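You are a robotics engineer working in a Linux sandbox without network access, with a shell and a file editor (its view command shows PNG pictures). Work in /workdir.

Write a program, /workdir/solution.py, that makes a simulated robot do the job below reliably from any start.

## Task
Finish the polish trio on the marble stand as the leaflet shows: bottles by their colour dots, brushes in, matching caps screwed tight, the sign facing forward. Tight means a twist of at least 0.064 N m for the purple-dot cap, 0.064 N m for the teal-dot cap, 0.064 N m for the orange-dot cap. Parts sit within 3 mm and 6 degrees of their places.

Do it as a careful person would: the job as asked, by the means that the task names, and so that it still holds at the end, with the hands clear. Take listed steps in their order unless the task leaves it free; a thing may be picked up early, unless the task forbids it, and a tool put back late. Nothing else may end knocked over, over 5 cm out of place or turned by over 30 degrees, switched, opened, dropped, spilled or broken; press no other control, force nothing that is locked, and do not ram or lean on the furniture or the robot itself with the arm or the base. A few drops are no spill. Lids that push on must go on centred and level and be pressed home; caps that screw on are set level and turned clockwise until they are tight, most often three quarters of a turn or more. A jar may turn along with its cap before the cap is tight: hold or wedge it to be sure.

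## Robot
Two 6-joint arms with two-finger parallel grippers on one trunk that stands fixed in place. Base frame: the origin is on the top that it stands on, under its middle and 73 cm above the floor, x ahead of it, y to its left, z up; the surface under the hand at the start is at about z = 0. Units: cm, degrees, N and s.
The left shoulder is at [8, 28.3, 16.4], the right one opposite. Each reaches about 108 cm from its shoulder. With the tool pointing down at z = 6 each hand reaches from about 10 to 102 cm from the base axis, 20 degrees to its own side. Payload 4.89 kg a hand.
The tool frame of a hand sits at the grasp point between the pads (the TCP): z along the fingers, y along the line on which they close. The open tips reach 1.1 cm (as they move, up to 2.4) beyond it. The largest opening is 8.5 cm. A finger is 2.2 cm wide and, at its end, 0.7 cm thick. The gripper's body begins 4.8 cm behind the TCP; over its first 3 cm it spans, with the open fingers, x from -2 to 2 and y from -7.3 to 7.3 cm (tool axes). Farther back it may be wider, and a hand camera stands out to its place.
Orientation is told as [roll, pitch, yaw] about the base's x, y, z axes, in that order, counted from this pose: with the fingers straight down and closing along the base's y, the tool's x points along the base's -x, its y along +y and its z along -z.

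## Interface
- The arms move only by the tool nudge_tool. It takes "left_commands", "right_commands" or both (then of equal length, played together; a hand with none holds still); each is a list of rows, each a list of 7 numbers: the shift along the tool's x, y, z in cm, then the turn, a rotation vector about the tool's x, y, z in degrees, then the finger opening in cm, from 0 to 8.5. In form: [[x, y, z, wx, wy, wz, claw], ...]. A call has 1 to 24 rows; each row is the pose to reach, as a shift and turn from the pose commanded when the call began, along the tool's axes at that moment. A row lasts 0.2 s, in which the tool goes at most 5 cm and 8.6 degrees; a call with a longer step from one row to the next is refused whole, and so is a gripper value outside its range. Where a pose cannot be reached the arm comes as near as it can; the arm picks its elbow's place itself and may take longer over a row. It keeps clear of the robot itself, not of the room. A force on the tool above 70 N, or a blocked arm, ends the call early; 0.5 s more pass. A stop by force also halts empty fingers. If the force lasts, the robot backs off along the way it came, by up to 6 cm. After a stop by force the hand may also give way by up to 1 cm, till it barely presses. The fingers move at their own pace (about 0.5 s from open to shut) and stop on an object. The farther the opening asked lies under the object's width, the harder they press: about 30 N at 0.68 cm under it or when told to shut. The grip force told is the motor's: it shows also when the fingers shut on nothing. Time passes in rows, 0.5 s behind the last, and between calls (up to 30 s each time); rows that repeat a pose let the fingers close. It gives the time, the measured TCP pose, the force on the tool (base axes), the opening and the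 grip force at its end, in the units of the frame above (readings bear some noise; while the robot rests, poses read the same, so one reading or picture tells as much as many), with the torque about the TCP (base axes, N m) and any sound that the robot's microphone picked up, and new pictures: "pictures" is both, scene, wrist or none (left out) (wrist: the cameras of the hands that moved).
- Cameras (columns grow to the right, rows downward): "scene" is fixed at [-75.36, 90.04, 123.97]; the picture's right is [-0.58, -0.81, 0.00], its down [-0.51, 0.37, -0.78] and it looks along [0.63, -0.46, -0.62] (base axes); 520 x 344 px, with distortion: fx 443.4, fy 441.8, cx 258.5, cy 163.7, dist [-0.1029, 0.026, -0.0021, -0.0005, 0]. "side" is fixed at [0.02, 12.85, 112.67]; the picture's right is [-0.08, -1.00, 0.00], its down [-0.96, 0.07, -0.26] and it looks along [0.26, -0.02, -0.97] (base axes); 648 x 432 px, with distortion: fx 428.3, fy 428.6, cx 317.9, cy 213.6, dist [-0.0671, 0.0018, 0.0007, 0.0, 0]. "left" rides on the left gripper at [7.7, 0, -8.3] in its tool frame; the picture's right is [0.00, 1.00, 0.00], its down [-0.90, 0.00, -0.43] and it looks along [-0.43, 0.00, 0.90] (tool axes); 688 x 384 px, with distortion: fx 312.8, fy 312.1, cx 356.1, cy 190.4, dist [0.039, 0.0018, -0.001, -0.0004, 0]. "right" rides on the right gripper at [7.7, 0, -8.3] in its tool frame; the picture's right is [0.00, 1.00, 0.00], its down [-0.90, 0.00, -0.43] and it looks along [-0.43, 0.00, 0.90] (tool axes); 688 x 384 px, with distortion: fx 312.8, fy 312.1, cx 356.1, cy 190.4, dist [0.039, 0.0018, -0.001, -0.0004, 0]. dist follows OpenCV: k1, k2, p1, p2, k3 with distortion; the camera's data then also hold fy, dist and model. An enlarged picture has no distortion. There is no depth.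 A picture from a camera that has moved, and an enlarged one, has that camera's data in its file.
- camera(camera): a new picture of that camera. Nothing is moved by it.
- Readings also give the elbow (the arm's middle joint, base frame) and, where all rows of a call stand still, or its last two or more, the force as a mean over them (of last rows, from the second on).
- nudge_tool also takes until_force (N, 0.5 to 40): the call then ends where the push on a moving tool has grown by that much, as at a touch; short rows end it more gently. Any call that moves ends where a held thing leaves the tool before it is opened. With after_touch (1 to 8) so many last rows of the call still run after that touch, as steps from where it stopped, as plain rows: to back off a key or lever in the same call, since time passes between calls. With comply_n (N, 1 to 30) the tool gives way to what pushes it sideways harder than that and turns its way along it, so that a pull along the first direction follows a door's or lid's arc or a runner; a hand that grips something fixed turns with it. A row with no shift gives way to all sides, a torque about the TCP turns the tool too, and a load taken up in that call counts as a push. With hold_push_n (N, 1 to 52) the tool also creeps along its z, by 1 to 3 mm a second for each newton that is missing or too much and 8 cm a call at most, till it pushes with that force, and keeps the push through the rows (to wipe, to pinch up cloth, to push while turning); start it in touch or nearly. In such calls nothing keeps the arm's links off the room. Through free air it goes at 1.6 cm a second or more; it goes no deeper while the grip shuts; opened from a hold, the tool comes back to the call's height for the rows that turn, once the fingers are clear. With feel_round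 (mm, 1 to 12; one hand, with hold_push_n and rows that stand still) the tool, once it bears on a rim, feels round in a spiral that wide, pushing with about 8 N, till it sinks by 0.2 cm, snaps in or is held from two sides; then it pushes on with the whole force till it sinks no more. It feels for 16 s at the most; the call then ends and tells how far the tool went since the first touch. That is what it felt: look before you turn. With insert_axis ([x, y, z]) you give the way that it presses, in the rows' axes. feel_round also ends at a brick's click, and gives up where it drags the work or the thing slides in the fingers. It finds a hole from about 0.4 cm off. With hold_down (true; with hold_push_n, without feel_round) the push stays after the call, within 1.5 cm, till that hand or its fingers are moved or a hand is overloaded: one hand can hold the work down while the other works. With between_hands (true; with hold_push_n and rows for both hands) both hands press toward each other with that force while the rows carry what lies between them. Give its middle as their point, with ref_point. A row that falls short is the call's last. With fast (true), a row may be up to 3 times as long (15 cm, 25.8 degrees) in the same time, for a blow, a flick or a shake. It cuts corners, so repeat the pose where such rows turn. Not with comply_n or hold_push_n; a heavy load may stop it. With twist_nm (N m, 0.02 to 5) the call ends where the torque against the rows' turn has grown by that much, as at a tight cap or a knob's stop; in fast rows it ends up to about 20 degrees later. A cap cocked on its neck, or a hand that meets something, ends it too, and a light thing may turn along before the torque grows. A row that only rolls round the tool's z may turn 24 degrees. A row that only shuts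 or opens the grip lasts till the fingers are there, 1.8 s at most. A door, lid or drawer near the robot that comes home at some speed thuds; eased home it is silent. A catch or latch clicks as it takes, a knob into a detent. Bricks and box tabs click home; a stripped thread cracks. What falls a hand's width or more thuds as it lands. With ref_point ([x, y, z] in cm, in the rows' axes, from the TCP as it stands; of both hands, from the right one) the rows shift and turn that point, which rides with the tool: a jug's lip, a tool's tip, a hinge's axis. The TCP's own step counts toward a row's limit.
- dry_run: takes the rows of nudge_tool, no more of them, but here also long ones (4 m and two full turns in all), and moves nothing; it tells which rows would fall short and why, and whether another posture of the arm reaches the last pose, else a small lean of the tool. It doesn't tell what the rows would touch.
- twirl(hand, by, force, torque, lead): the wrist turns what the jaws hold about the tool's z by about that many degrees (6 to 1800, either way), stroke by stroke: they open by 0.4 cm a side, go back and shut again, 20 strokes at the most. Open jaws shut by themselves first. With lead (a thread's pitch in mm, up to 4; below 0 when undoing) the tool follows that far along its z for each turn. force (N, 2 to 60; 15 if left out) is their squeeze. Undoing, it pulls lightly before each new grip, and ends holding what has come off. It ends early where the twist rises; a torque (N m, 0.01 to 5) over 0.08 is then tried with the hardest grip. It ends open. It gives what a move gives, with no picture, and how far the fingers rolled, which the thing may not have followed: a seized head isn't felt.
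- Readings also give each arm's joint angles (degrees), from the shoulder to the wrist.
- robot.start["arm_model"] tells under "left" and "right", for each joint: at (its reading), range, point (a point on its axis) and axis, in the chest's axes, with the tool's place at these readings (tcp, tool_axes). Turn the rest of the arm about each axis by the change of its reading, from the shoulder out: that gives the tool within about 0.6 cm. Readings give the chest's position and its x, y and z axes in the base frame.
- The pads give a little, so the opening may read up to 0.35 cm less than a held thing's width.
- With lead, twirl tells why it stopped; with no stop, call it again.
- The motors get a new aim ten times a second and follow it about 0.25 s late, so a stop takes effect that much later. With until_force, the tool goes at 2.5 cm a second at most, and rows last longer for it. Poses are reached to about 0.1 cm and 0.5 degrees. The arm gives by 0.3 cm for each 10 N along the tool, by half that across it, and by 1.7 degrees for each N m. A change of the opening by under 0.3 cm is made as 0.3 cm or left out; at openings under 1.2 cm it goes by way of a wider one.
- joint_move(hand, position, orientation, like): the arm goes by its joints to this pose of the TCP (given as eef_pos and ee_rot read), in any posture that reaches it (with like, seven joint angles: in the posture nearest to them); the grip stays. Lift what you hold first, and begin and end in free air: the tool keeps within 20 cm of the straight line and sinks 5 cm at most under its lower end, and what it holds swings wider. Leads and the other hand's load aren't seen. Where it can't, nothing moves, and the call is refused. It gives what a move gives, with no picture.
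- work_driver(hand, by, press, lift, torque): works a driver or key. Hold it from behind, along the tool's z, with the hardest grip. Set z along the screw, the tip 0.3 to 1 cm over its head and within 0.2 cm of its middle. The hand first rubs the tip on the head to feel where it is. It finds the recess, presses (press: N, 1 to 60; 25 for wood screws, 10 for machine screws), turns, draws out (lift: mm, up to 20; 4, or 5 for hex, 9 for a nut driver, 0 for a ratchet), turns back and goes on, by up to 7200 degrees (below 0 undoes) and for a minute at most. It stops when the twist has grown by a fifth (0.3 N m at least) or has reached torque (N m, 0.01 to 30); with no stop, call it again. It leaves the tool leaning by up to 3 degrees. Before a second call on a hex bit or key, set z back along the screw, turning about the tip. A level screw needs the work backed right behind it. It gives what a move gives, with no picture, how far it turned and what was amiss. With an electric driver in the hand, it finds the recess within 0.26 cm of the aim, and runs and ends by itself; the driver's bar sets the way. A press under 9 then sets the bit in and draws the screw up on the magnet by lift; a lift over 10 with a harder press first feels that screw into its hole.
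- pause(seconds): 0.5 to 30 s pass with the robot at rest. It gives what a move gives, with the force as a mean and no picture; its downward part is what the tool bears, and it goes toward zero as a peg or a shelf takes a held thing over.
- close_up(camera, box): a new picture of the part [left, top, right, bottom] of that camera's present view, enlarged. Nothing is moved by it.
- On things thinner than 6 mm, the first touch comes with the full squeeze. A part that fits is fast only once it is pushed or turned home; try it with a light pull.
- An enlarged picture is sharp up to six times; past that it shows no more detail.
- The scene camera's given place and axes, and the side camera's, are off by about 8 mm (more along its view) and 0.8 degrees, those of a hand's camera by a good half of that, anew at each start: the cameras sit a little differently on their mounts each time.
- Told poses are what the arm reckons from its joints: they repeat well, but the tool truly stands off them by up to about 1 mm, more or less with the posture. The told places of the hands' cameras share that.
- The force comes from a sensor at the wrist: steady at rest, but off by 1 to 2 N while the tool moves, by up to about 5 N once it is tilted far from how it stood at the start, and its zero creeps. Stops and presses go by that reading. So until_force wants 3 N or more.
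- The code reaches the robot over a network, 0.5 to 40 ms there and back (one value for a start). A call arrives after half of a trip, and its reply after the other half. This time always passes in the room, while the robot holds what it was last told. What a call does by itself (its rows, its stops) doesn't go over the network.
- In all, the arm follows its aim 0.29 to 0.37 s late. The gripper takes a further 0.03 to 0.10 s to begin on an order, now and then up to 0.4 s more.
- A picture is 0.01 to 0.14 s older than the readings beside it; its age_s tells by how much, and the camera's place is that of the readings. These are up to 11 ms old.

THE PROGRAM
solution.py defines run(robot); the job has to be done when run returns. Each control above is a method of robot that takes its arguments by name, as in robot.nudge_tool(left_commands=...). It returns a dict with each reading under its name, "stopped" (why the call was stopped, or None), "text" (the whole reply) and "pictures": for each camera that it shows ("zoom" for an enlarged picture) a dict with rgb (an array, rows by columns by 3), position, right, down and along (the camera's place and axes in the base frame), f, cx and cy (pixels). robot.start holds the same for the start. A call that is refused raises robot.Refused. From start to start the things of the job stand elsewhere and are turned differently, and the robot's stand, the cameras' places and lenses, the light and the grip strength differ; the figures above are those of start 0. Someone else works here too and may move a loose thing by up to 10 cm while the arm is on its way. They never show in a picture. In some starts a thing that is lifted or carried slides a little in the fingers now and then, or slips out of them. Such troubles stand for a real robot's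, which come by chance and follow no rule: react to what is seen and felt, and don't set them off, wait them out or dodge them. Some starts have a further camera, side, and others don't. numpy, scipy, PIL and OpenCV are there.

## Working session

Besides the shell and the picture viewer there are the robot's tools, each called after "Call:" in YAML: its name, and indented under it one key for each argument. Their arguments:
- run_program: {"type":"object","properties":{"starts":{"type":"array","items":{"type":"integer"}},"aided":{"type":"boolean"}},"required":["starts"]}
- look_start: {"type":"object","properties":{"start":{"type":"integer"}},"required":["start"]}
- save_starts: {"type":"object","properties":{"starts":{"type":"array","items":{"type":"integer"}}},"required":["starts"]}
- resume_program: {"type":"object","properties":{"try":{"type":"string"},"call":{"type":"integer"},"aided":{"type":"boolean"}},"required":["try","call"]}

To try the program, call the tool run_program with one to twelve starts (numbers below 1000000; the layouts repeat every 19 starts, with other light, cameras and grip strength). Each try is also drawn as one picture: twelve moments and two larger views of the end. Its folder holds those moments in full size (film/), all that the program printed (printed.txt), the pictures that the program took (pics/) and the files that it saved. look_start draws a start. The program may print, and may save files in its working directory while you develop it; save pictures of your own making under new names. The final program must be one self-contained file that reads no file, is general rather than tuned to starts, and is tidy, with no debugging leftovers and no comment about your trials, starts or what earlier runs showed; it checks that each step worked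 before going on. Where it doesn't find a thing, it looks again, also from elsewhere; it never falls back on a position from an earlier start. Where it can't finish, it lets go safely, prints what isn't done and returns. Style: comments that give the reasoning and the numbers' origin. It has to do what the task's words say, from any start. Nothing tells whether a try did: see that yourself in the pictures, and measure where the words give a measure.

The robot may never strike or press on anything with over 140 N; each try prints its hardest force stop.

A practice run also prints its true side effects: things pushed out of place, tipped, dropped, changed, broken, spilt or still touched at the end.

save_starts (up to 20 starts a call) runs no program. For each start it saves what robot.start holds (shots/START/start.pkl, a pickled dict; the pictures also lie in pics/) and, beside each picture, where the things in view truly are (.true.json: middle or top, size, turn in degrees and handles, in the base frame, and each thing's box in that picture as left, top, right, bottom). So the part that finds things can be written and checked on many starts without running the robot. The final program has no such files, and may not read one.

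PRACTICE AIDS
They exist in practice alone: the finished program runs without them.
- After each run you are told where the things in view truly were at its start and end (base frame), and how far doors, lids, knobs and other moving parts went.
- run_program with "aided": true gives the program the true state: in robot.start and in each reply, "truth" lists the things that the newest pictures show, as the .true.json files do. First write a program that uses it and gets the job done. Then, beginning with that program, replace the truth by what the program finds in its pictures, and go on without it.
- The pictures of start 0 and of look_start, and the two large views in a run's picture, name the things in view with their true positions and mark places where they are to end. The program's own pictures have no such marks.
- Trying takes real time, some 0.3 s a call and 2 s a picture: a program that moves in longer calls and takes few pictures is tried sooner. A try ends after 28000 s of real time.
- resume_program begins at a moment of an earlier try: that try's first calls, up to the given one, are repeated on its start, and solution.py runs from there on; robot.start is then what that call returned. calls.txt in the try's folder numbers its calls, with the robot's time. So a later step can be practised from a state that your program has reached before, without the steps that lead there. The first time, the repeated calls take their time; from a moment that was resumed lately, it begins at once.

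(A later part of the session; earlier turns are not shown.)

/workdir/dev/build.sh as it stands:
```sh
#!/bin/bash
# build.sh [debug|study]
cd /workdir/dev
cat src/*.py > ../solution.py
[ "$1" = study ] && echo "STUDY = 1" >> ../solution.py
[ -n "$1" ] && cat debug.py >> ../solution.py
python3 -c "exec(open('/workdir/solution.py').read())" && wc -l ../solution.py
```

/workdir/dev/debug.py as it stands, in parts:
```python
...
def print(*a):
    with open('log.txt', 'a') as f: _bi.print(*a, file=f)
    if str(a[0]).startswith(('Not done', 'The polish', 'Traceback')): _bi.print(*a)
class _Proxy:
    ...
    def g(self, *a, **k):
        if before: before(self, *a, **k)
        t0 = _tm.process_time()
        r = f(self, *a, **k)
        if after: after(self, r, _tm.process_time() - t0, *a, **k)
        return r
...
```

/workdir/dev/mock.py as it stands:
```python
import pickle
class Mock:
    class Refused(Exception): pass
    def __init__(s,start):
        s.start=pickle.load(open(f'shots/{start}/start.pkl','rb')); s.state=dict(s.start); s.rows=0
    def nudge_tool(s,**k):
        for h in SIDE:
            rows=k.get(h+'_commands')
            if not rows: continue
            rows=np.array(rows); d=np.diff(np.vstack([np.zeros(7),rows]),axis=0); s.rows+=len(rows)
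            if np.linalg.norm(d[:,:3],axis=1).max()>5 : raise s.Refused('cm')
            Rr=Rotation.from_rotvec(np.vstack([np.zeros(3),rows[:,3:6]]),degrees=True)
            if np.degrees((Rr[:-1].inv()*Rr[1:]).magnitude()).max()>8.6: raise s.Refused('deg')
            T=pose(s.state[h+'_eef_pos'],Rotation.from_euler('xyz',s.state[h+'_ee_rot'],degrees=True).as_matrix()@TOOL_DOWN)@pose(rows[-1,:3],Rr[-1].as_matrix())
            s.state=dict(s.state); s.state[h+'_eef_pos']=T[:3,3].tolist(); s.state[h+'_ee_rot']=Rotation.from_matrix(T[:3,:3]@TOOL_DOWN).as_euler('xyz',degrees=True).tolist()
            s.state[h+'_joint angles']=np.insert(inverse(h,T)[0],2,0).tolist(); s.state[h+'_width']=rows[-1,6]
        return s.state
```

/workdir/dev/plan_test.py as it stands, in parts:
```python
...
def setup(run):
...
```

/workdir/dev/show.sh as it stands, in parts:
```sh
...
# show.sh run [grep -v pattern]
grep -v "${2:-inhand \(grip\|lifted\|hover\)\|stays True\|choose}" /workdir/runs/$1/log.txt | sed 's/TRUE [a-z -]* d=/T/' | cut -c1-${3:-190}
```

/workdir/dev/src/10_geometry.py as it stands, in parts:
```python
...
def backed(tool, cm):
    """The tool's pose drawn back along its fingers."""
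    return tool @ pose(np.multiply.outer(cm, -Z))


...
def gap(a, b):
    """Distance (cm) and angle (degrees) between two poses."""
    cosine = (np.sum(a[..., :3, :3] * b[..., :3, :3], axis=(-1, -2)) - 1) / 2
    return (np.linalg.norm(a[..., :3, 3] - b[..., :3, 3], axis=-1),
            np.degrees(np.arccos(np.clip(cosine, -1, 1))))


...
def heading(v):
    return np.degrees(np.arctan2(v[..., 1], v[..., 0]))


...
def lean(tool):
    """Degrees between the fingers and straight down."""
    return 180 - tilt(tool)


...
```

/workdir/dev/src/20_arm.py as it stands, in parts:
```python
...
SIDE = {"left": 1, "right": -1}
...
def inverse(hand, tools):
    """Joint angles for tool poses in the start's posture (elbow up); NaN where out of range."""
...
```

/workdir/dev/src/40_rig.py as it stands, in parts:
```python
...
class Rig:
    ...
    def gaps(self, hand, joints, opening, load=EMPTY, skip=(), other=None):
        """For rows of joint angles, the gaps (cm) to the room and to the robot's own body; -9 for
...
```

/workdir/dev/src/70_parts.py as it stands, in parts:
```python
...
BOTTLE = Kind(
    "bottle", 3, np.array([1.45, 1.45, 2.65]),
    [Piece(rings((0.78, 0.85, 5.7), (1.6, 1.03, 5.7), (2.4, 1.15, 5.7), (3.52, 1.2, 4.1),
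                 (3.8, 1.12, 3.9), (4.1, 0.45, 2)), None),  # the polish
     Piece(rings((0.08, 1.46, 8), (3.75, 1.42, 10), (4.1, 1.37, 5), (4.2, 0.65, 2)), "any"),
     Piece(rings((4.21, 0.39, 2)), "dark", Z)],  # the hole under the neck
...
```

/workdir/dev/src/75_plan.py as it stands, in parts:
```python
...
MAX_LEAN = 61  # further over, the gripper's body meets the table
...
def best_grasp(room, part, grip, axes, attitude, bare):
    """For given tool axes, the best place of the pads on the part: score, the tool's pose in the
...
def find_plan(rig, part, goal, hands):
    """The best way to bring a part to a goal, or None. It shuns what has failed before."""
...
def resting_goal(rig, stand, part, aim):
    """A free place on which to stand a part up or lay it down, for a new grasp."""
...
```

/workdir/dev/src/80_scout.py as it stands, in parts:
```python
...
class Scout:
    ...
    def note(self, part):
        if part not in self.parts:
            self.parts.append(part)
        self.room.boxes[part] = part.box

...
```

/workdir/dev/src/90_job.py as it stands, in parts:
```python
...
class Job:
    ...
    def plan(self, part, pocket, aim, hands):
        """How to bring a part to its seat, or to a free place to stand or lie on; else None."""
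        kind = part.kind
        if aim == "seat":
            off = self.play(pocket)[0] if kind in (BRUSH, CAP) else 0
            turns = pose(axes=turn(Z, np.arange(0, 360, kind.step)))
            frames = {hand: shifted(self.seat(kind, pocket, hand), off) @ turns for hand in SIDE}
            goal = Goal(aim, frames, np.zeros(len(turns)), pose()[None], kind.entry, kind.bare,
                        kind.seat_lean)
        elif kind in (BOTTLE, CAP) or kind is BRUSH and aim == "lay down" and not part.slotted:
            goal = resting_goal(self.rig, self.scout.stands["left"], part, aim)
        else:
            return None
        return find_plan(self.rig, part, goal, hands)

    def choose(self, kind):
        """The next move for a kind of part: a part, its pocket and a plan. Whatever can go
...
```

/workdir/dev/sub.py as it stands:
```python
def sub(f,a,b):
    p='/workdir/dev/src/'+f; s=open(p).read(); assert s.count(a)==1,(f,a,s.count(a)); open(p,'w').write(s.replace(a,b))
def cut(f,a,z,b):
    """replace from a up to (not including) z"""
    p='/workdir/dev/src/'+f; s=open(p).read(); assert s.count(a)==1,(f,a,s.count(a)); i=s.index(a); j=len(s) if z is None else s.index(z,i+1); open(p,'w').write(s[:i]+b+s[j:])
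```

```bash
cd /workdir; cat > /tmp/t.py <<'EOF'
import sys; sys.argv=['x']
exec(open('/workdir/dev/plan_test.py').read())
J=setup('017_start36')
for i in range(4):
    part,pocket,plan=J.choose(BOTTLE)
    part.at=plan.target; part.hand=plan.hand; J.scout.note(part)
    print(part,plan.goal.name,plan.hand,part.middle,heading(part.at[:3,2]).round(), plan.score)
goal=resting_goal(J.rig,J.scout.stands['left'],part,'stand up')
print(goal.frames['left'][::12,:3,3])
grip=BOTTLE.grips[0]
for axes in grip.axes[lean(part.at[:3, :3] @ grip.axes) < MAX_LEAN]:
    attitude=goal.attitudes[0]; leans=np.array([lean(at[:3, :3] @ axes) for at in (part.at, attitude)])
    if leans[1]<goal.lean:
        f=best_grasp(J.room,part,grip,axes,attitude,0)
        if not f: print(leans,'no grasp'); continue
        pick=part.at@f[1]
        print(leans,'cam z',(pick[:3,0]).round(1),[ (h,[g.round(1) for g in J.rig.gaps(h,inverse(h,backed(pick,np.array([0,3.5,7]))),f[2],skip=[part])]) for h in SIDE])
EOF
python3 /tmp/t.py
```

```text
purple bottle seat left [ 24.97 -15.58   4.06] 0.0 4.428334723578463
teal bottle seat left [24.96 -9.98  4.06] 0.0 4.397114912320532
orange bottle lay down left [ 14.   -16.     1.45] 180.0 5.322675327732969
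orange bottle lay down left [ 14.   -16.     1.45] 180.0 5.512146612394243
[[ 14.  -10.    0. ]
 [ 14.   -4.    0. ]
 [ 14.  -16.    0. ]
 [ 14.    2.    0. ]
 [ 24.    8.    0.6]
 [ 22.  -28.    0.6]
 [ 14.    8.    0. ]
 [ 26.   14.    0.6]
 [ 14.   14.    0. ]
 [ 10.   18.    0. ]]
[30. 60.] cam z [ 0.9 -0.   0.5] [('left', [array([0.6, 3.5, 5.4]), array([ 0.2, -0.2, -0.4])]), ('right', [array([-9. ,  3.5,  5.3]), array([-9. ,  4.6,  5.9])])]
[37.5 52.5] cam z [ 0.8 -0.   0.6] [('left', [array([0.6, 3.2, 5.1]), array([-0.5, -0.4, -0.2])]), ('right', [array([-9. ,  3.2,  5.1]), array([-9. ,  4.9,  5. ])])]
[45. 45.] cam z [ 0.7 -0.   0.7] [('left', [array([0.6, 3. , 4.6]), array([-0.2, -0.4, -0.4])]), ('right', [array([-9. ,  3. ,  4.6]), array([-9. ,  4.2,  3.3])])]
[52.5 37.5] cam z [ 0.6 -0.   0.8] [('left', [array([0.6, 2.7, 4.2]), array([-0.7, -0.4,  0.1])]), ('right', [array([0.6, 2.7, 4.2]), array([3.5, 2.6, 1.4])])]
[60. 30.] cam z [ 0.5 -0.   0.9] [('left', [array([-0.4,  1.9,  3.8]), array([-0.4, -0.3, -1.8])]), ('right', [array([0.5, 2.3, 3.8]), array([ 2.9,  1.2, -0.4])])]
[60. 30.] cam z [-0.5  0.  -0.9] [('left', [array([-2.3, -0.6,  1.2]), array([-0.4, -0.3, -1.8])]), ('right', [array([-2.3, -0.6,  1.2]), array([2.9, 2.9, 2.6])])]
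[52.5 37.5] cam z [-0.6  0.  -0.8] [('left', [array([-0.3,  1.8,  3.9]), array([-0.7, -0.4,  0.1])]), ('right', [array([-0.3,  1.8,  3.9]), array([3.5, 3.5, 3.6])])]
[45. 45.] cam z [-0.7  0.  -0.7] [('left', [array([0.6, 3. , 4.6]), array([-0.2, -0.4, -0.4])]), ('right', [array([-9. ,  3. ,  4.6]), array([-9. ,  4.2,  4.2])])]
[37.5 52.5] cam z [-0.8  0.  -0.6] [('left', [array([0.6, 3.2, 5.1]), array([-0.5, -0.4, -0.2])]), ('right', [array([-9. ,  3.2,  5.1]), array([-9. ,  4.9,  5. ])])]
[30. 60.] cam z [-0.9  0.  -0.5] [('left', [array([0.6, 3.5, 5.4]), array([ 0.2, -0.2, -0.4])]), ('right', [array([-9. ,  3.5,  5.3]), array([-9. ,  4.6,  5.9])])]
```

```bash
cd /workdir; cat > /tmp/e3.py <<'EOF'
import sys; sys.path.insert(0,'/workdir/dev')
from sub import *
sub('90_job.py','''        return find_plan(self.rig, part, goal, hands)

''','''        for _ in range(5):
            plan = find_plan(self.rig, part, goal, hands)
            if not plan or aim != "lay down" or self.leads_on(part, pocket, plan.target):
                return plan
            goal.merits[gap(goal.frames[plan.hand], plan.target)[0] < sum(kind.half[1:])] = -99
        return None

    def leads_on(self, part, pocket, target):
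        """Whether a part could be brought upright once it lies at the target."""
        at, part.at = part.at, target
        found = any(self.plan(part, pocket, aim, SIDE) for aim in ("stand up", "seat"))
        part.at = at
        return found

''')
EOF
python3 /tmp/e3.py; dev/build.sh study
(python3 dev/plan_test.py 017_start36 017_start26 017_start27 > /tmp/p1.txt 2>&1 &  python3 dev/plan_test.py 017_start28 017_start32 017_start35 > /tmp/p2.txt 2>&1; wait); cat /tmp/p1.txt /tmp/p2.txt
```

```text
2004 ../solution.py
017_start36 botp:seatl 0/0 o2.0 1s | bott:seatl 0/0 o2.0 1s | boto:lay l 1/0 o2.0 12s | boto:stanl 37/52 o2.0 8s | boto:seatl 0/0 o2.0 1s | capp:stanr 38/53 o2.0 side0.5 3s | capp:seatr 0/0 o2.0 1s | capt:stanl 60/30 o2.0 3s | capt:seatl 0/0 o2.0 1s | capo:lay l 15/15 o2.0 8s | capo:stanl 30/60 o2.0 3s | capo:seatl 0/0 o2.0 1s
017_start26 botp:seatl 0/0 o2.0 1s | bott:seatl 0/0 o2.0 1s | boto:seatl 0/0 o2.0 1s | capt:stanl 38/52 o2.0 8s | capt:seatl 0/0 o2.0 1s | capp:lay l 15/0 o2.0 side0.5 12s | capp:stanr 30/60 o2.0 2s | capp:seatr 0/0 o2.0 1s | capo:lay l 0/0 o2.0 9s | capo:stanl 60/30 o2.0 3s | capo:seatl 0/0 o2.0 1s
017_start27 botp:seatl 0/0 o2.0 1s | boto:seatr 11/22 o2.0 1s | bott:lay r 2/0 o2.0 3s | bott:stanr 37/52 o2.0 1s | bott:seatr 0/0 o2.0 1s | capo:stanr 38/52 o2.0 7s | capo:seatr 0/0 o2.0 1s | capp:lay l 15/0 o2.0 11s | capp:stanl 45/45 o2.0 3s | capp:seatl 0/0 o2.0 1s | capt:lay l 1/0 o2.0 8s | capt:stanl 45/45 o2.0 3s | capt:seatl 0/0 o2.0 2s
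017_start28 botp:seatl 0/0 o2.0 1s | boto:seatl 0/0 o2.0 1s | bott:lay l 1/0 o0.7 4s | bott:stanl 45/45 o2.0 2s | bott:seatl 0/0 o2.0 1s | capt:stanl 34/60 o0.7 3s | capt:seatl 0/0 o2.0 1s | capo:lay l 8/8 o2.0 10s | capo:stanl 30/60 o2.0 3s | capo:seatl 0/0 o2.0 1s | capp:lay l 1/0 o2.0 8s | capp:stanl 45/45 o2.0 3s | capp:seatl 0/0 o2.0 1s
017_start32 botp:seatl 0/0 o2.0 1s | bott:stanl 30/60 o2.0 1s | bott:seatl 0/0 o2.0 1s | boto:lay l 1/0 o2.0 side0.5 3s | boto:seatr 60/30 o2.0 0s | capp:stanl 45/45 o2.0 side1.0 5s | capp:seatl 0/0 o2.0 1s | capt:stanl 38/52 o2.0 3s | capt:seatl 0/0 o2.0 1s | capo:stanl 31/60 o0.7 3s | capo:seatl 0/0 o2.0 1s
017_start35 botp:seatl 17/0 o2.0 1s | bott:seatl 0/0 o2.0 1s | boto:seatl 23/23 o2.0 1s | capp:seatl 0/0 o2.0 1s | capt:lay l 0/0 o2.0 12s | capt:stanl 52/38 o2.0 3s | capt:seatl 0/0 o2.0 1s | capo:lay l 1/0 o2.0 8s | capo:stanl 37/52 o2.0 3s | capo:seatl 0/0 o2.0 1s
```

```bash
cd /workdir; dev/build.sh debug
```

```text
2003 ../solution.py
```

Call:
run_program:
  starts: [25,28,36,29,30,33]
  aided: true

```text
start 25: the program ran to its end; ended at 1292 s after 518 calls; force stops 0; side effects: none; picture: runs/023_start25/film.png
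truly, at the start (base frame, cm): open polish bottle middle [31.5, 18.8, 3.3], turned -137.0 degrees; polish brush middle [33.9, -15.7, 4.4], turned -108.0 degrees; open polish bottle middle [28.1, 27.8, 3.3], turned -33.0 degrees; polish brush middle [32.6, -19.7, 4.4], turned -108.0 degrees; open polish bottle middle [12.2, 19.5, 2.7], turned -31.0 degrees; polish brush middle [31.4, -23.7, 4.4], turned -108.0 degrees; header sign middle [37.8, 24.7, 6.4], turned -95.0 degrees; purple-dot cap middle [37.3, 4.2, 1.0], turned 5.0 degrees; teal-dot cap middle [21.4, -16.1, 2.5], turned -108.0 degrees; orange-dot cap middle [16.2, -17.0, 1.3], turned 138.0 degrees; leaflet middle [53.4, 66.5, 13.3], turned -90.0 degrees; leaflet middle [55.1, 4.9, 13.3], turned -89.0 degrees; spacer collar middle [36.0, 66.5, 0.5], turned -90.0 degrees; marble bottle stand middle [26.0, 5.0, 1.4], turned -90.0 degrees; knurled knob middle [33.5, 57.5, 0.7], turned -90.0 degrees; swatch stick middle [34.9, 44.8, 1.8], turned -89.0 degrees
truly, at the end (base frame, cm): open polish bottle middle [25.0, 10.6, 4.1], turned 175.0 degrees; polish brush middle [25.0, 10.6, 5.3], turned -104.0 degrees; open polish bottle middle [25.1, 5.1, 4.1], turned -90.0 degrees; polish brush middle [25.0, -0.5, 5.3], turned -41.0 degrees; open polish bottle middle [24.9, -0.6, 4.1], turned -90.0 degrees; polish brush middle [25.0, 5.1, 5.3], turned -93.0 degrees; header sign middle [28.9, 4.9, 7.2], turned -90.0 degrees; purple-dot cap middle [25.0, 10.6, 7.5], turned 114.0 degrees; teal-dot cap middle [25.1, 5.1, 7.5], turned 73.0 degrees; orange-dot cap middle [24.9, -0.6, 7.5], turned 146.0 degrees
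The polish trio is finished.

start 28: the program ran to its end; ended at 2077 s after 782 calls; force stops 0; side effects: none; picture: runs/023_start28/film.png
truly, at the start (base frame, cm): open polish bottle middle [28.9, 16.3, 3.3], turned -31.0 degrees; open polish bottle middle [31.5, 27.4, 1.5], turned -148.0 degrees; open polish bottle middle [13.3, 1.3, 2.7], turned -68.0 degrees; header sign middle [36.7, 15.3, 6.4], turned -100.0 degrees; purple-dot cap middle [28.1, -17.3, 1.4], turned 67.0 degrees; teal-dot cap middle [14.7, -32.3, 1.0], turned 55.0 degrees; orange-dot cap middle [27.3, -37.2, 1.0], turned -135.0 degrees; leaflet middle [53.4, 56.5, 13.3], turned -90.0 degrees; leaflet middle [54.9, -6.2, 13.3], turned -91.0 degrees; swatch stick middle [34.9, 34.8, 1.8], turned -89.0 degrees; knurled knob middle [33.5, 47.5, 0.7], turned -90.0 degrees; spacer collar middle [36.0, 56.5, 0.5], turned -90.0 degrees; swatch stick middle [29.1, 35.9, 1.8], turned -54.0 degrees; swatch stick middle [27.6, 34.8, 1.8], turned -91.0 degrees
truly, at the end (base frame, cm): open polish bottle middle [25.1, 0.6, 4.1], turned -91.0 degrees; open polish bottle middle [25.1, -5.1, 4.1], turned 179.0 degrees; polish brush middle [25.0, -10.7, 5.3], turned -86.0 degrees; open polish bottle middle [25.1, -10.7, 4.1], turned 179.0 degrees; polish brush middle [25.1, -5.1, 5.3], turned -46.0 degrees; header sign middle [28.9, -5.0, 7.2], turned -90.0 degrees; purple-dot cap middle [25.1, 0.6, 7.5], turned -141.0 degrees; teal-dot cap middle [25.1, -5.1, 7.5], turned -57.0 degrees; orange-dot cap middle [25.1, -10.7, 7.5], turned -174.0 degrees
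The polish trio is finished.

start 36: the program ran to its end; ended at 1573 s after 617 calls; force stops 0; side effects: none; picture: runs/023_start36/film.png
truly, at the start (base frame, cm): open polish bottle middle [28.6, 4.7, 3.3], turned -135.0 degrees; polish brush middle [30.8, -32.0, 4.4], turned -118.0 degrees; open polish bottle middle [27.4, 14.6, 3.3], turned -103.0 degrees; polish brush middle [28.9, -35.7, 4.4], turned -118.0 degrees; open polish bottle middle [12.4, 3.6, 1.5], turned -109.0 degrees; polish brush middle [26.9, -39.4, 4.4], turned -118.0 degrees; header sign middle [34.8, 9.5, 6.4], turned -97.0 degrees; purple-dot cap middle [30.2, -21.6, 1.0], turned -149.0 degrees; teal-dot cap middle [10.5, -24.1, 1.0], turned 152.0 degrees; orange-dot cap middle [13.7, -33.0, 1.6], turned -80.0 degrees; swatch stick middle [34.9, 29.8, 1.8], turned -89.0 degrees; leaflet middle [55.0, -10.9, 13.3], turned -87.0 degrees; swatch stick middle [31.3, 29.8, 1.8], turned -90.0 degrees; leaflet middle [53.4, 51.5, 13.3], turned -90.0 degrees; swatch stick middle [27.6, 29.8, 1.8], turned -91.0 degrees; bottle board middle [27.9, 10.3, 1.3], turned -97.0 degrees
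truly, at the end (base frame, cm): open polish bottle middle [25.1, -4.4, 4.1], turned 180.0 degrees; polish brush middle [25.0, -4.4, 5.3], turned -19.0 degrees; open polish bottle middle [25.0, -10.0, 4.1], turned -90.0 degrees; polish brush middle [24.9, -15.7, 5.3], turned -111.0 degrees; open polish bottle middle [25.0, -15.6, 4.1], turned -4.0 degrees; polish brush middle [25.0, -9.9, 5.3], turned -101.0 degrees; header sign middle [28.9, -10.1, 7.2], turned -90.0 degrees; purple-dot cap middle [25.1, -4.4, 7.5], turned -95.0 degrees; teal-dot cap middle [25.0, -10.0, 7.5], turned 116.0 degrees; orange-dot cap middle [25.0, -15.6, 7.5], turned -139.0 degrees
The polish trio is finished.

start 29: the program ran to its end; ended at 1569 s after 683 calls; force stops 0; side effects: none; picture: runs/023_start29/film.png
truly, at the start (base frame, cm): open polish bottle middle [35.5, 12.8, 3.3], turned -80.0 degrees; polish brush middle [37.8, -19.7, 4.4], turned -88.0 degrees; open polish bottle middle [34.7, 19.9, 3.3], turned 71.0 degrees; polish brush middle [38.0, -23.9, 4.4], turned -88.0 degrees; open polish bottle middle [15.6, 10.5, 2.7], turned 58.0 degrees; polish brush middle [38.1, -28.1, 4.4], turned -88.0 degrees; header sign middle [42.4, 17.0, 6.4], turned -88.0 degrees; purple-dot cap middle [32.8, -19.2, 1.6], turned -139.0 degrees; teal-dot cap middle [18.1, -21.7, 1.0], turned 70.0 degrees; orange-dot cap middle [17.2, -35.1, 1.0], turned -178.0 degrees; leaflet middle [58.4, 56.5, 13.3], turned -90.0 degrees; leaflet middle [59.7, -1.4, 13.3], turned -82.0 degrees; swatch stick middle [39.9, 34.8, 1.8], turned -89.0 degrees; swatch stick middle [36.3, 34.8, 1.8], turned -90.0 degrees; knurled knob middle [38.5, 47.5, 0.7], turned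 -90.0 degrees; swatch stick middle [32.6, 34.8, 1.8], turned -91.0 degrees
truly, at the end (base frame, cm): open polish bottle middle [30.0, 0.6, 4.1], turned -90.0 degrees; polish brush middle [29.9, 0.6, 5.3], turned -42.0 degrees; open polish bottle middle [29.9, -5.0, 4.1], turned 1.0 degrees; polish brush middle [29.9, -10.6, 5.3], turned -43.0 degrees; open polish bottle middle [29.9, -10.6, 4.1], turned 90.0 degrees; polish brush middle [29.9, -5.0, 5.3], turned -43.0 degrees; header sign middle [33.9, -5.0, 7.2], turned -90.0 degrees; purple-dot cap middle [30.0, 0.6, 7.5], turned -99.0 degrees; teal-dot cap middle [29.9, -5.0, 7.5], turned -5.0 degrees; orange-dot cap middle [29.9, -10.6, 7.5], turned -124.0 degrees
The polish trio is finished.

start 30: the program ran to its end; ended at 1321 s after 553 calls; force stops 0; side effects: none; picture: runs/023_start30/film.png
truly, at the start (base frame, cm): open polish bottle middle [24.5, 24.2, 3.3], turned -54.0 degrees; polish brush middle [38.5, -11.3, 4.4], turned -90.0 degrees; open polish bottle middle [26.8, 32.7, 3.3], turned -96.0 degrees; polish brush middle [38.5, -15.5, 4.4], turned -90.0 degrees; open polish bottle middle [18.8, 3.4, 2.7], turned 93.0 degrees; polish brush middle [38.5, -19.7, 4.4], turned -90.0 degrees; header sign middle [34.8, 28.5, 6.4], turned -90.0 degrees; purple-dot cap middle [24.6, -8.1, 1.6], turned 22.0 degrees; teal-dot cap middle [18.2, -5.5, 1.0], turned 168.0 degrees; orange-dot cap middle [13.8, -12.5, 1.0], turned -35.0 degrees; leaflet middle [55.4, 10.8, 13.3], turned -91.0 degrees; leaflet middle [58.4, 66.5, 13.3], turned -90.0 degrees; marble bottle stand middle [31.0, 5.0, 1.4], turned -90.0 degrees; spacer collar middle [41.0, 66.5, 0.5],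 turned -90.0 degrees; swatch stick middle [39.9, 44.8, 1.8], turned -89.0 degrees; swatch stick middle [36.3, 44.8, 1.8], turned -90.0 degrees
truly, at the end (base frame, cm): open polish bottle middle [29.9, 10.6, 4.1], turned -91.0 degrees; polish brush middle [30.0, 10.6, 5.3], turned -42.0 degrees; open polish bottle middle [29.9, 5.0, 4.1], turned -89.0 degrees; polish brush middle [29.9, -0.6, 5.3], turned -90.0 degrees; open polish bottle middle [29.9, -0.6, 4.1], turned 89.0 degrees; polish brush middle [30.0, 4.9, 5.3], turned -76.0 degrees; header sign middle [33.7, 5.0, 7.2], turned -90.0 degrees; purple-dot cap middle [29.9, 10.6, 7.5], turned -83.0 degrees; teal-dot cap middle [29.9, 5.0, 7.5], turned 78.0 degrees; orange-dot cap middle [29.9, -0.6, 7.5], turned 161.0 degrees
The polish trio is finished.

start 33: the program ran to its end; ended at 3421 s after 1679 calls; force stops 0; side effects: none; picture: runs/023_start33/film.png
truly, at the start (base frame, cm): open polish bottle middle [35.8, 14.7, 3.3], turned 99.0 degrees; polish brush middle [40.0, -16.7, 4.4], turned -92.0 degrees; open polish bottle middle [34.7, 21.9, 3.3], turned 125.0 degrees; polish brush middle [39.8, -20.9, 4.4], turned -92.0 degrees; open polish bottle middle [19.4, 26.0, 2.7], turned -47.0 degrees; polish brush middle [39.7, -25.1, 4.4], turned -92.0 degrees; header sign middle [42.2, 19.4, 6.4], turned -95.0 degrees; purple-dot cap middle [35.4, -17.9, 1.6], turned -157.0 degrees; teal-dot cap middle [15.1, -13.5, 1.0], turned -6.0 degrees; orange-dot cap middle [41.9, -32.8, 1.0], turned -71.0 degrees; leaflet middle [58.3, -9.3, 13.3], turned -93.0 degrees; leaflet middle [58.3, 61.5, 13.3], turned -90.0 degrees; swatch stick middle [39.8, 39.8, 1.8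], turned -89.0 degrees; swatch stick middle [36.2, 39.8, 1.8], turned -90.0 degrees; knurled knob middle [38.5, 52.5, 0.7], turned -90.0 degrees; swatch stick middle [32.6, 39.8, 1.8], turned -91.0 degrees
truly, at the end (base frame, cm): open polish bottle middle [21.5, -4.6, 4.1], turned 122.0 degrees; polish brush middle [21.5, -4.5, 5.3], turned -49.0 degrees; open polish bottle middle [24.5, -9.3, 4.1], turned 122.0 degrees; polish brush middle [27.5, -14.1, 5.3], turned 57.0 degrees; open polish bottle middle [27.5, -14.1, 4.1], turned -58.0 degrees; polish brush middle [24.5, -9.3, 5.3], turned 29.0 degrees; header sign middle [28.8, -7.8, 7.9], turned -57.0 degrees; purple-dot cap middle [21.5, -4.6, 7.5], turned -82.0 degrees; teal-dot cap middle [24.5, -9.3, 7.5], turned -27.0 degrees; orange-dot cap middle [27.5, -14.1, 7.5], turned -49.0 degrees
Not done: the teal bottle; the orange bottle; the brush for the teal bottle; the brush for the orange bottle; the cap for the teal bottle; the cap for the orange bottle; straightening the teal bottle; straightening the orange bottle; the sign; standing the sign upright
```

```bash
cd /workdir; python3 dev/sum.py 023 | cut -c1-260 | head -70; grep -h "turn \|ADJUST" runs/023_start25/log.txt runs/023_start36/log.txt | cut -c1-170
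```

```text
== 023_start25 (L6) moves=13 feel=0 adjust=['teal 4.3', 'orange 3.0'] surveys=1 rolled=[511, 543, 546] [518 1292s] END cpu 190 ['The polish trio is finished.']
== 023_start28 (L9) moves=21 feel=3 adjust=['teal 4.4', 'orange 3.6', 'purple 6.3'] surveys=2 rolled=[558, 555, 541] [782 2077s] END cpu 385 ['The polish trio is finished.']
   Trying again: the teal bottle: no free way
   Trying again: the teal cap: no free way
   Trying again: the teal cap: no free way
== 023_start29 (L10) moves=15 feel=1 adjust=['teal 8.4', 'orange 7.0', 'purple 4.4'] surveys=2 rolled=[527, 509, 555] [683 1570s] END cpu 170 ['The polish trio is finished.']
   Trying again: the teal cap is gone: it is no longer where it was
== 023_start30 (L11) moves=14 feel=2 adjust=['teal 6.7', 'orange 4.5', 'purple 3.4'] surveys=1 rolled=[558, 511, 496] [553 1321s] END cpu 135 ['The polish trio is finished.']
== 023_start33 (L14) moves=14 feel=2 adjust=['teal 3.3', 'orange 5.6', 'purple 4.9', 'purple 2.8', 'sign by 0.0'] surveys=9 rolled=[497, 537, 552] [1679 3420s] END cpu 391 ['Not done: the teal bottle; the orange bottle; the brush for the teal bottle; the brush
   Trying again: the sign is gone
   Trying again: no bottle is in reach
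   [825] nudge_tool stopped: stopped in row 5 (right hand): the held thing left the tool; the commanded pose is now the measured one
   [825] NOTE stopped in row 5 (right hand): the held thing left the tool; the commanded pose is now the measured one
   Trying again: no bottle is in reach
   badfit [879 1950s]    fit orange bottle n=3 q=0.84 mid=[35.32 -6.81  3.34] tilt=0 yaw=53.7 1.2s TRUE open polish bottle d=[-0.02 -0.09  0.76] yaw -22.0 tilt 0
   Trying again: the stand has been moved
   Trying again: no bottle is in reach
   Trying again: no bottle is in reach
   badfit [1327 2754s]    fit teal bottle n=3 q=0.61 mid=[25.49 -8.75  2.29] tilt=132 yaw=-156.7 1.4s TRUE open polish bottle d=[-1.09 -0.45  1.81] yaw 123.0 tilt 0
   Trying again: no bottle is in reach
   [1429] NOTE the right forearm leant on something, up to 4 N
   Trying again: no bottle is in reach
   badfit [1596 3264s]    fit teal bottle n=3 q=0.74 mid=[24.75 -9.17  3.21] tilt=0 yaw=-56.3 1.4s TRUE open polish bottle d=[-0.25 -0.13  0.89] yaw 122.0 tilt 0
== 023_start36 (L17) moves=16 feel=2 adjust=['teal 8.0', 'purple 4.4', 'sign by 0.0'] surveys=1 rolled=[555, 541, 526] [617 1573s] END cpu 178 ['The polish trio is finished.']
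[438 1141s]    turn teal bottle yaw=175.7 TRUE open polish bottle d=[-0.   -0.03  0.08] yaw -94.0 tilt 0
[438 1141s] ADJUST teal bottle by 4.3
[456 1179s]    turn teal bottle yaw=-178.6 TRUE open polish bottle d=[ 0.12 -0.01  0.19] yaw -90.0 tilt 0
[463 1193s]    turn orange bottle yaw=86.9 TRUE open polish bottle d=[ 0.04 -0.01  0.11] yaw -94.0 tilt 0
[463 1193s] ADJUST orange bottle by 3.0
[480 1223s]    turn orange bottle yaw=90.3 TRUE open polish bottle d=[-0.02 -0.05  0.1 ] yaw -90.0 tilt 0
[486 1232s]    turn purple bottle yaw=-2.4 TRUE open polish bottle d=[ 0.06 -0.02  0.12] yaw 175.0 tilt 0
[516 1354s]    turn teal bottle yaw=-8.2 TRUE open polish bottle d=[ 0.07 -0.02  0.1 ] yaw -98.0 tilt 0
[516 1354s] ADJUST teal bottle by 8.0
[534 1395s]    turn teal bottle yaw=0.3 TRUE open polish bottle d=[-0.01 -0.02  0.09] yaw -89.0 tilt 0
[541 1408s]    turn orange bottle yaw=177.6 TRUE open polish bottle d=[ 0.11 -0.03  0.08] yaw -4.0 tilt 0
[547 1419s]    turn purple bottle yaw=85.4 TRUE open polish bottle d=[ 0.04 -0.06  0.08] yaw 176.0 tilt 0
[547 1419s] ADJUST purple bottle by 4.4
[564 1455s]    turn purple bottle yaw=90.1 TRUE open polish bottle d=[ 0.03 -0.04  0.06] yaw -180.0 tilt 0
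[600 1540s] ADJUST sign by 0.0
```

View /workdir/runs/023_start33/film.png

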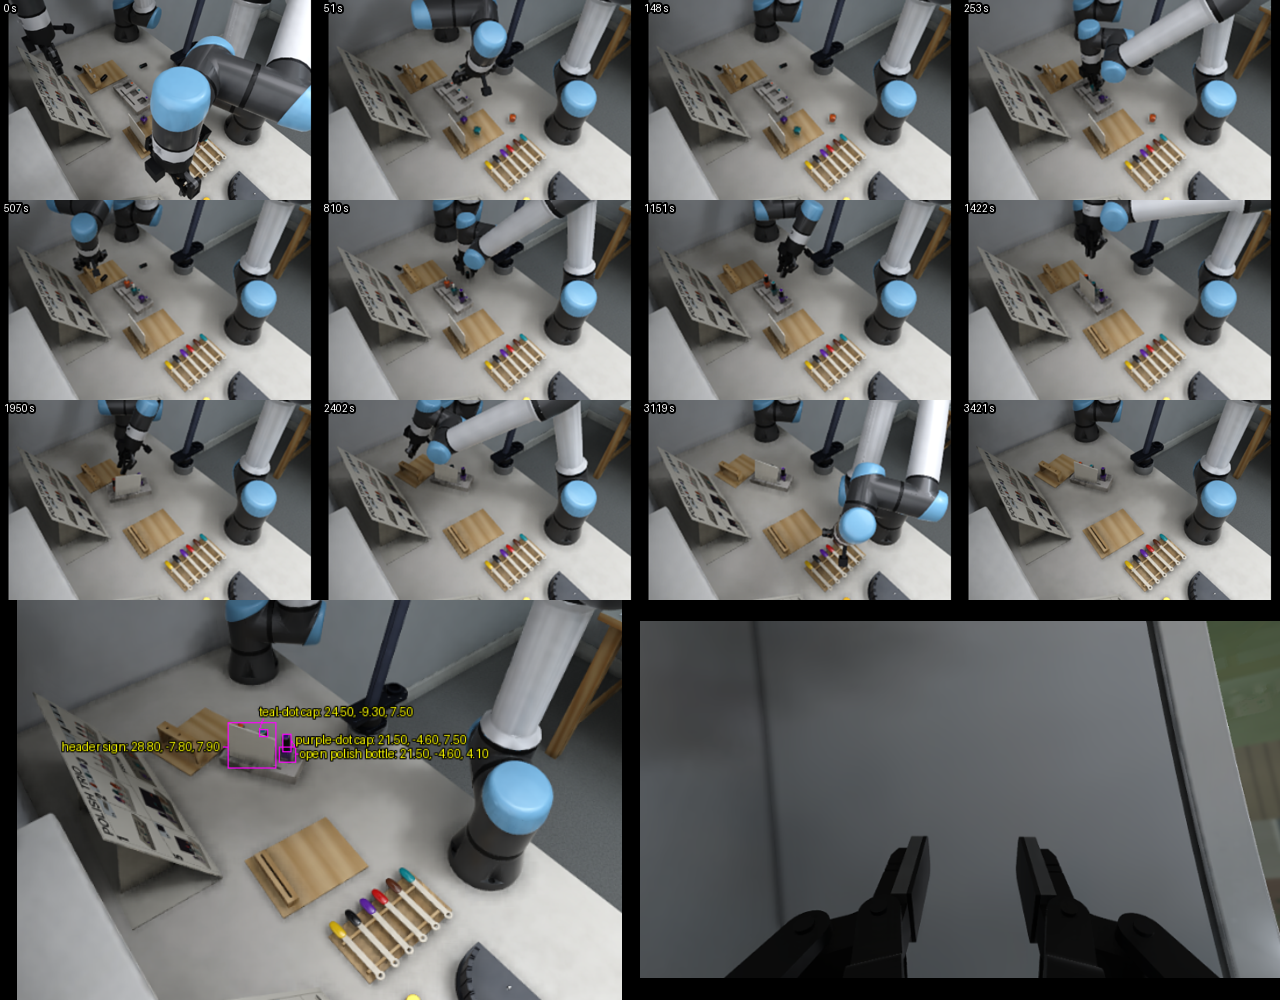

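```bash
cd /workdir; awk '/MOVE sign/{f=1} f' runs/023_start33/log.txt | sed 's/TRUE [a-z -]* d=/T/' | cut -c1-185 | head -75
```

```text
[541 1348s] MOVE sign -> seat left score=5.06 lean 0/0 open 2.3 grasp [ 0.   -0.   10.93] target [33.87 -0.03  1.4 ]
[544 1352s]    stays True off=0.09 q=0.60 T[0.05 0.06 0.1 ] yaw -95.0 tilt 0
[556 1379s]    lowered short=-0.09 force=[-0.9, 0.2, 0.9]
[564 1390s]    fit sign n=3 q=0.83 mid=[34.35 -0.06  7.11] tilt=5 yaw=0.1 0.3s T[ 0.05  0.06 -0.01] yaw -90.0 tilt 5
[566 1392s]    follow left calls=2 moved=[0. 0.] yaw 0.05 TRUE d=[0.03 0.03] yaw -90.0
[566 1392s] ADJUST sign by 0.0
[582 1418s]    fit sign n=3 q=0.44 mid=[33.34 -0.07  8.78] tilt=2 yaw=0.4 0.3s T[ 0.06  0.07 -1.68] yaw -90.0 tilt 5
[584 1422s]    fit sign n=4 q=0.39 mid=[33.3  -0.06  8.73] tilt=3 yaw=0.3 0.2s T[ 0.1   0.06 -1.63] yaw -90.0 tilt 5
[586 1424s]    fit sign n=5 q=0.37 mid=[33.27 -0.05  8.51] tilt=5 yaw=0.1 0.3s T[ 0.13  0.05 -1.41] yaw -90.0 tilt 5
Trying again: the sign is gone
[603 1450s] survey 8
[605 1454s]    follow right calls=2 moved=[0. 0.] yaw 0.08 TRUE d=[0.08 0.1 ] yaw -90.0
[605 1454s] stand ['orange', 'teal', 'purple'] {'right': (array([30.92, -0.1 ,  0.03]), np.float64(0.08)), 'left': (array([30.94, -0.07,  0.  ]), np.float64(0.27))}
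[611 1463s]    fit purple cap n=3 q=0.77 mid=[29.88  5.57  7.57] tilt=0 yaw=0.0 1.0s T[ 0.02  0.03 -0.07] yaw -112.0 tilt 0
[613 1467s]    fit purple cap n=4 q=0.81 mid=[29.88  5.56  7.57] tilt=0 yaw=0.0 1.1s T[ 0.02  0.04 -0.07] yaw -112.0 tilt 0
[619 1476s]    fit teal cap n=3 q=0.69 mid=[29.91  0.    7.56] tilt=0 yaw=0.0 1.2s T[ 0.09 -0.   -0.06] yaw -60.0 tilt 0
[621 1481s]    fit teal cap n=4 q=0.54 mid=[29.9   0.    7.56] tilt=0 yaw=0.0 1.4s T[ 0.1  -0.   -0.06] yaw -60.0 tilt 0
[623 1485s]    fit teal cap n=5 q=0.44 mid=[29.9   0.    7.56] tilt=0 yaw=0.0 1.5s T[ 0.1  -0.   -0.06] yaw -60.0 tilt 0
[629 1494s]    fit orange cap n=3 q=0.50 mid=[29.87 -5.62  7.54] tilt=0 yaw=0.0 1.1s T[ 0.13  0.02 -0.04] yaw -80.0 tilt 0
[631 1499s]    fit orange cap n=4 q=0.59 mid=[29.9  -5.58  7.54] tilt=0 yaw=0.0 1.0s T[ 0.1  -0.02 -0.04] yaw -80.0 tilt 0
[633 1502s]    fit orange cap n=5 q=0.63 mid=[29.91 -5.59  7.54] tilt=0 yaw=0.0 1.3s T[ 0.09 -0.01 -0.04] yaw -80.0 tilt 0
[639 1513s]    fit teal bottle n=3 q=0.66 mid=[29.9  -0.01  4.05] tilt=0 yaw=-1.4 1.3s T[0.1  0.01 0.05] yaw 90.0 tilt 0
[641 1518s]    fit teal bottle n=4 q=0.48 mid=[29.9  -0.01  4.05] tilt=0 yaw=-1.4 1.6s T[0.1  0.01 0.05] yaw 90.0 tilt 0
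[647 1527s]    fit brush n=3 q=0.55 mid=[29.46  0.28  5.33] tilt=0 yaw=0.0 0.7s T[ 0.54 -0.28 -0.03] yaw -55.0 tilt 0
[649 1531s]    fit brush n=4 q=0.54 mid=[29.8   0.64  4.79] tilt=0 yaw=0.0 0.7s T[ 0.2  -0.64  0.51] yaw -55.0 tilt 0
[651 1535s]    fit brush n=5 q=0.58 mid=[30.03  0.48  4.85] tilt=0 yaw=0.0 0.9s T[-0.03 -0.48  0.45] yaw -55.0 tilt 0
[657 1543s]    fit sign n=3 q=0.06 mid=[41.78 18.98  6.82] tilt=7 yaw=-5.0 0.3s T[ -7.38 -18.98   0.28] yaw -90.0 tilt 5
[663 1554s]    fit sign n=3 q=0.10 mid=[42.1  19.79  6.41] tilt=7 yaw=174.1 0.2s T[ -7.7  -19.79   0.69] yaw -90.0 tilt 5
[663 1554s] searched sign []
[669 1566s]    fit teal bottle n=3 q=0.52 mid=[22.7  35.21  1.48] tilt=77 yaw=124.5 1.0s T[  7.2  -29.61   2.62] yaw 92.0 tilt 0
[675 1579s]    fit teal bottle n=3 q=0.71 mid=[29.89  0.01  3.82] tilt=0 yaw=-2.0 1.3s T[ 0.11 -0.01  0.28] yaw 90.0 tilt 0
[677 1583s]    fit teal bottle n=4 q=0.53 mid=[29.89  0.    4.02] tilt=0 yaw=-91.5 1.6s T[ 0.11 -0.    0.08] yaw 90.0 tilt 0
[679 1587s]    fit teal bottle n=5 q=0.40 mid=[29.98 -0.1   3.57] tilt=0 yaw=-81.7 1.9s T[0.12 0.1  0.63] yaw 90.0 tilt 2
[679 1587s] searched bottle ['purple bottle', 'orange bottle']
[685 1601s]    fit cap n=3 q=0.40 mid=[23.09 35.38  0.71] tilt=132 yaw=50.6 0.7s T[  6.91 -29.78   6.79] yaw -112.0 tilt 0
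[691 1610s]    fit cap n=3 q=0.53 mid=[35.86 35.24  0.43] tilt=136 yaw=-68.1 0.8s T[ -5.86 -29.64   7.07] yaw -112.0 tilt 0
[694 1619s]    fit cap n=4 q=0.44 mid=[34.78 35.22  2.21] tilt=101 yaw=-71.2 0.8s T[ -4.78 -29.62   5.29] yaw -112.0 tilt 0
[700 1628s]    fit orange cap n=3 q=0.40 mid=[28.61 35.86 -0.42] tilt=44 yaw=-132.9 0.9s T[  1.39 -30.26   7.92] yaw -112.0 tilt 0
[706 1639s]    fit orange cap n=3 q=0.40 mid=[26.76 34.51  1.35] tilt=62 yaw=-152.9 0.7s T[  3.24 -28.91   6.15] yaw -112.0 tilt 0
[714 1658s]    fit cap n=3 q=0.46 mid=[27.43 54.22  0.56] tilt=89 yaw=-153.4 0.7s T[  2.57 -48.62   6.94] yaw -112.0 tilt 0
[720 1666s]    fit cap n=3 q=0.48 mid=[31.58 57.68  1.75] tilt=93 yaw=62.5 0.7s T[ -1.58 -52.08   5.75] yaw -112.0 tilt 0
[723 1674s]    fit cap n=4 q=0.45 mid=[31.58 57.79  1.95] tilt=71 yaw=69.9 0.8s T[ -1.58 -52.19   5.55] yaw -112.0 tilt 0
[723 1674s] searched cap ['purple cap', 'orange cap']
[723 1674s] searched brush ['brush', 'brush', 'brush']
Trying again: no bottle is in reach
[740 1702s] survey 8
[742 1705s]    follow right calls=2 moved=[0.06 0.05] yaw -0.06 TRUE d=[-0.    0.09] yaw -90.0
[742 1705s] stand ['orange', 'teal', 'purple'] {'right': (array([31.  , -0.09,  0.03]), np.float64(-0.06)), 'left': (array([31.02, -0.06,  0.  ]), np.float64(0.13))}
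[748 1715s]    fit purple cap n=3 q=0.76 mid=[29.91  5.58  7.56] tilt=0 yaw=0.0 1.0s T[ 0.09  0.02 -0.06] yaw -112.0 tilt 0
[750 1718s]    fit purple cap n=4 q=0.80 mid=[29.9   5.57  7.57] tilt=0 yaw=0.0 1.0s T[ 0.1   0.03 -0.07] yaw -112.0 tilt 0
[756 1728s]    fit orange cap n=3 q=0.75 mid=[29.92 -5.59  7.56] tilt=0 yaw=0.0 1.1s T[ 0.08 -0.01 -0.06] yaw -80.0 tilt 0
[758 1732s]    fit orange cap n=4 q=0.75 mid=[29.92 -5.61  7.54] tilt=0 yaw=0.0 1.0s T[ 0.08  0.01 -0.04] yaw -80.0 tilt 0
[760 1736s]    fit orange cap n=5 q=0.79 mid=[29.92 -5.62  7.55] tilt=0 yaw=0.0 1.2s T[ 0.08  0.02 -0.05] yaw -80.0 tilt 0
[766 1746s]    fit brush n=3 q=0.45 mid=[30.36  0.71  4.85] tilt=0 yaw=0.0 0.7s T[-0.36 -0.61  0.45] yaw -57.0 tilt 0
[768 1750s]    fit brush n=4 q=0.55 mid=[30.91  0.9   4.32] tilt=0 yaw=0.0 0.7s T[-0.91 -0.8   0.98] yaw -57.0 tilt 0
[770 1753s]    fit brush n=5 q=0.53 mid=[30.27  0.74  4.63] tilt=0 yaw=0.0 0.9s T[-0.27 -0.64  0.67] yaw -57.0 tilt 0
[776 1762s]    fit sign n=3 q=0.16 mid=[41.94 19.29  6.3 ] tilt=3 yaw=-3.6 0.3s T[ -7.54 -19.19   1.5 ] yaw -89.0 tilt 9
[782 1773s]    fit sign n=3 q=0.10 mid=[42.01 19.85  6.18] tilt=8 yaw=174.1 0.2s T[ -7.61 -19.75   1.62] yaw -89.0 tilt 9
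[782 1773s] searched sign []
[788 1785s]    fit teal bottle n=3 q=0.50 mid=[22.77 35.07  1.63] tilt=70 yaw=139.0 1.0s T[  7.23 -29.47   2.47] yaw 92.0 tilt 0
[794 1797s]    fit teal bottle n=3 q=0.74 mid=[29.9   0.01  4.03] tilt=0 yaw=-1.3 1.3s T[ 0.1  -0.01  0.07] yaw 90.0 tilt 0
[796 1802s]    fit teal bottle n=4 q=0.50 mid=[29.9  -0.03  3.64] tilt=0 yaw=0.8 1.5s T[0.2  0.03 0.56] yaw 90.0 tilt 1
[796 1802s] searched bottle ['purple bottle', 'orange bottle']
[802 1815s]    fit cap n=3 q=0.43 mid=[30.9  35.12  0.95] tilt=88 yaw=91.5 0.7s T[ -0.9  -29.52   6.55] yaw -114.0 tilt 0
[808 1824s]    fit cap n=3 q=0.34 mid=[23.25 35.1   0.86] tilt=97 yaw=85.1 0.8s T[  6.75 -29.5    6.64] yaw -114.0 tilt 0
[814 1833s]    fit cap n=3 q=0.53 mid=[27.57 35.28  1.89] tilt=85 yaw=86.8 0.7s T[  2.43 -29.68   5.61] yaw -114.0 tilt 0
[816 1837s]    fit cap n=4 q=0.53 mid=[27.49 35.33  1.77] tilt=87 yaw=88.1 0.8s T[  2.51 -29.73   5.73] yaw -114.0 tilt 0
[818 1841s]    fit cap n=5 q=0.45 mid=[27.51 35.33  1.78] tilt=87 yaw=88.1 1.1s T[  2.49 -29.73   5.72] yaw -114.0 tilt 0
[824 1851s]    fit purple cap n=3 q=0.34 mid=[31.89  0.45  6.38] tilt=61 yaw=-136.4 0.9s T[-2.39 -5.75  1.12] yaw 4.0 tilt 0
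   [825] nudge_tool stopped: stopped in row 5 (right hand): the held thing left the tool; the commanded pose is now the measured one
   [825] NOTE stopped in row 5 (right hand): the held thing left the tool; the commanded pose is now the measured one
[831 1862s]    fit cap n=3 q=0.38 mid=[26.79 35.21  0.84] tilt=70 yaw=50.8 0.8s T[ -1.99 -38.01   6.66] yaw -47.0 tilt 0
[840 1886s]    fit cap n=3 q=0.46 mid=[27.42 54.07  0.72] tilt=102 yaw=13.7 0.7s T[ -2.62 -56.87   6.78] yaw -47.0 tilt 0
[840 1886s] searched cap ['purple cap', 'orange cap']
[840 1886s] searched brush ['brush', 'brush', 'brush']
```

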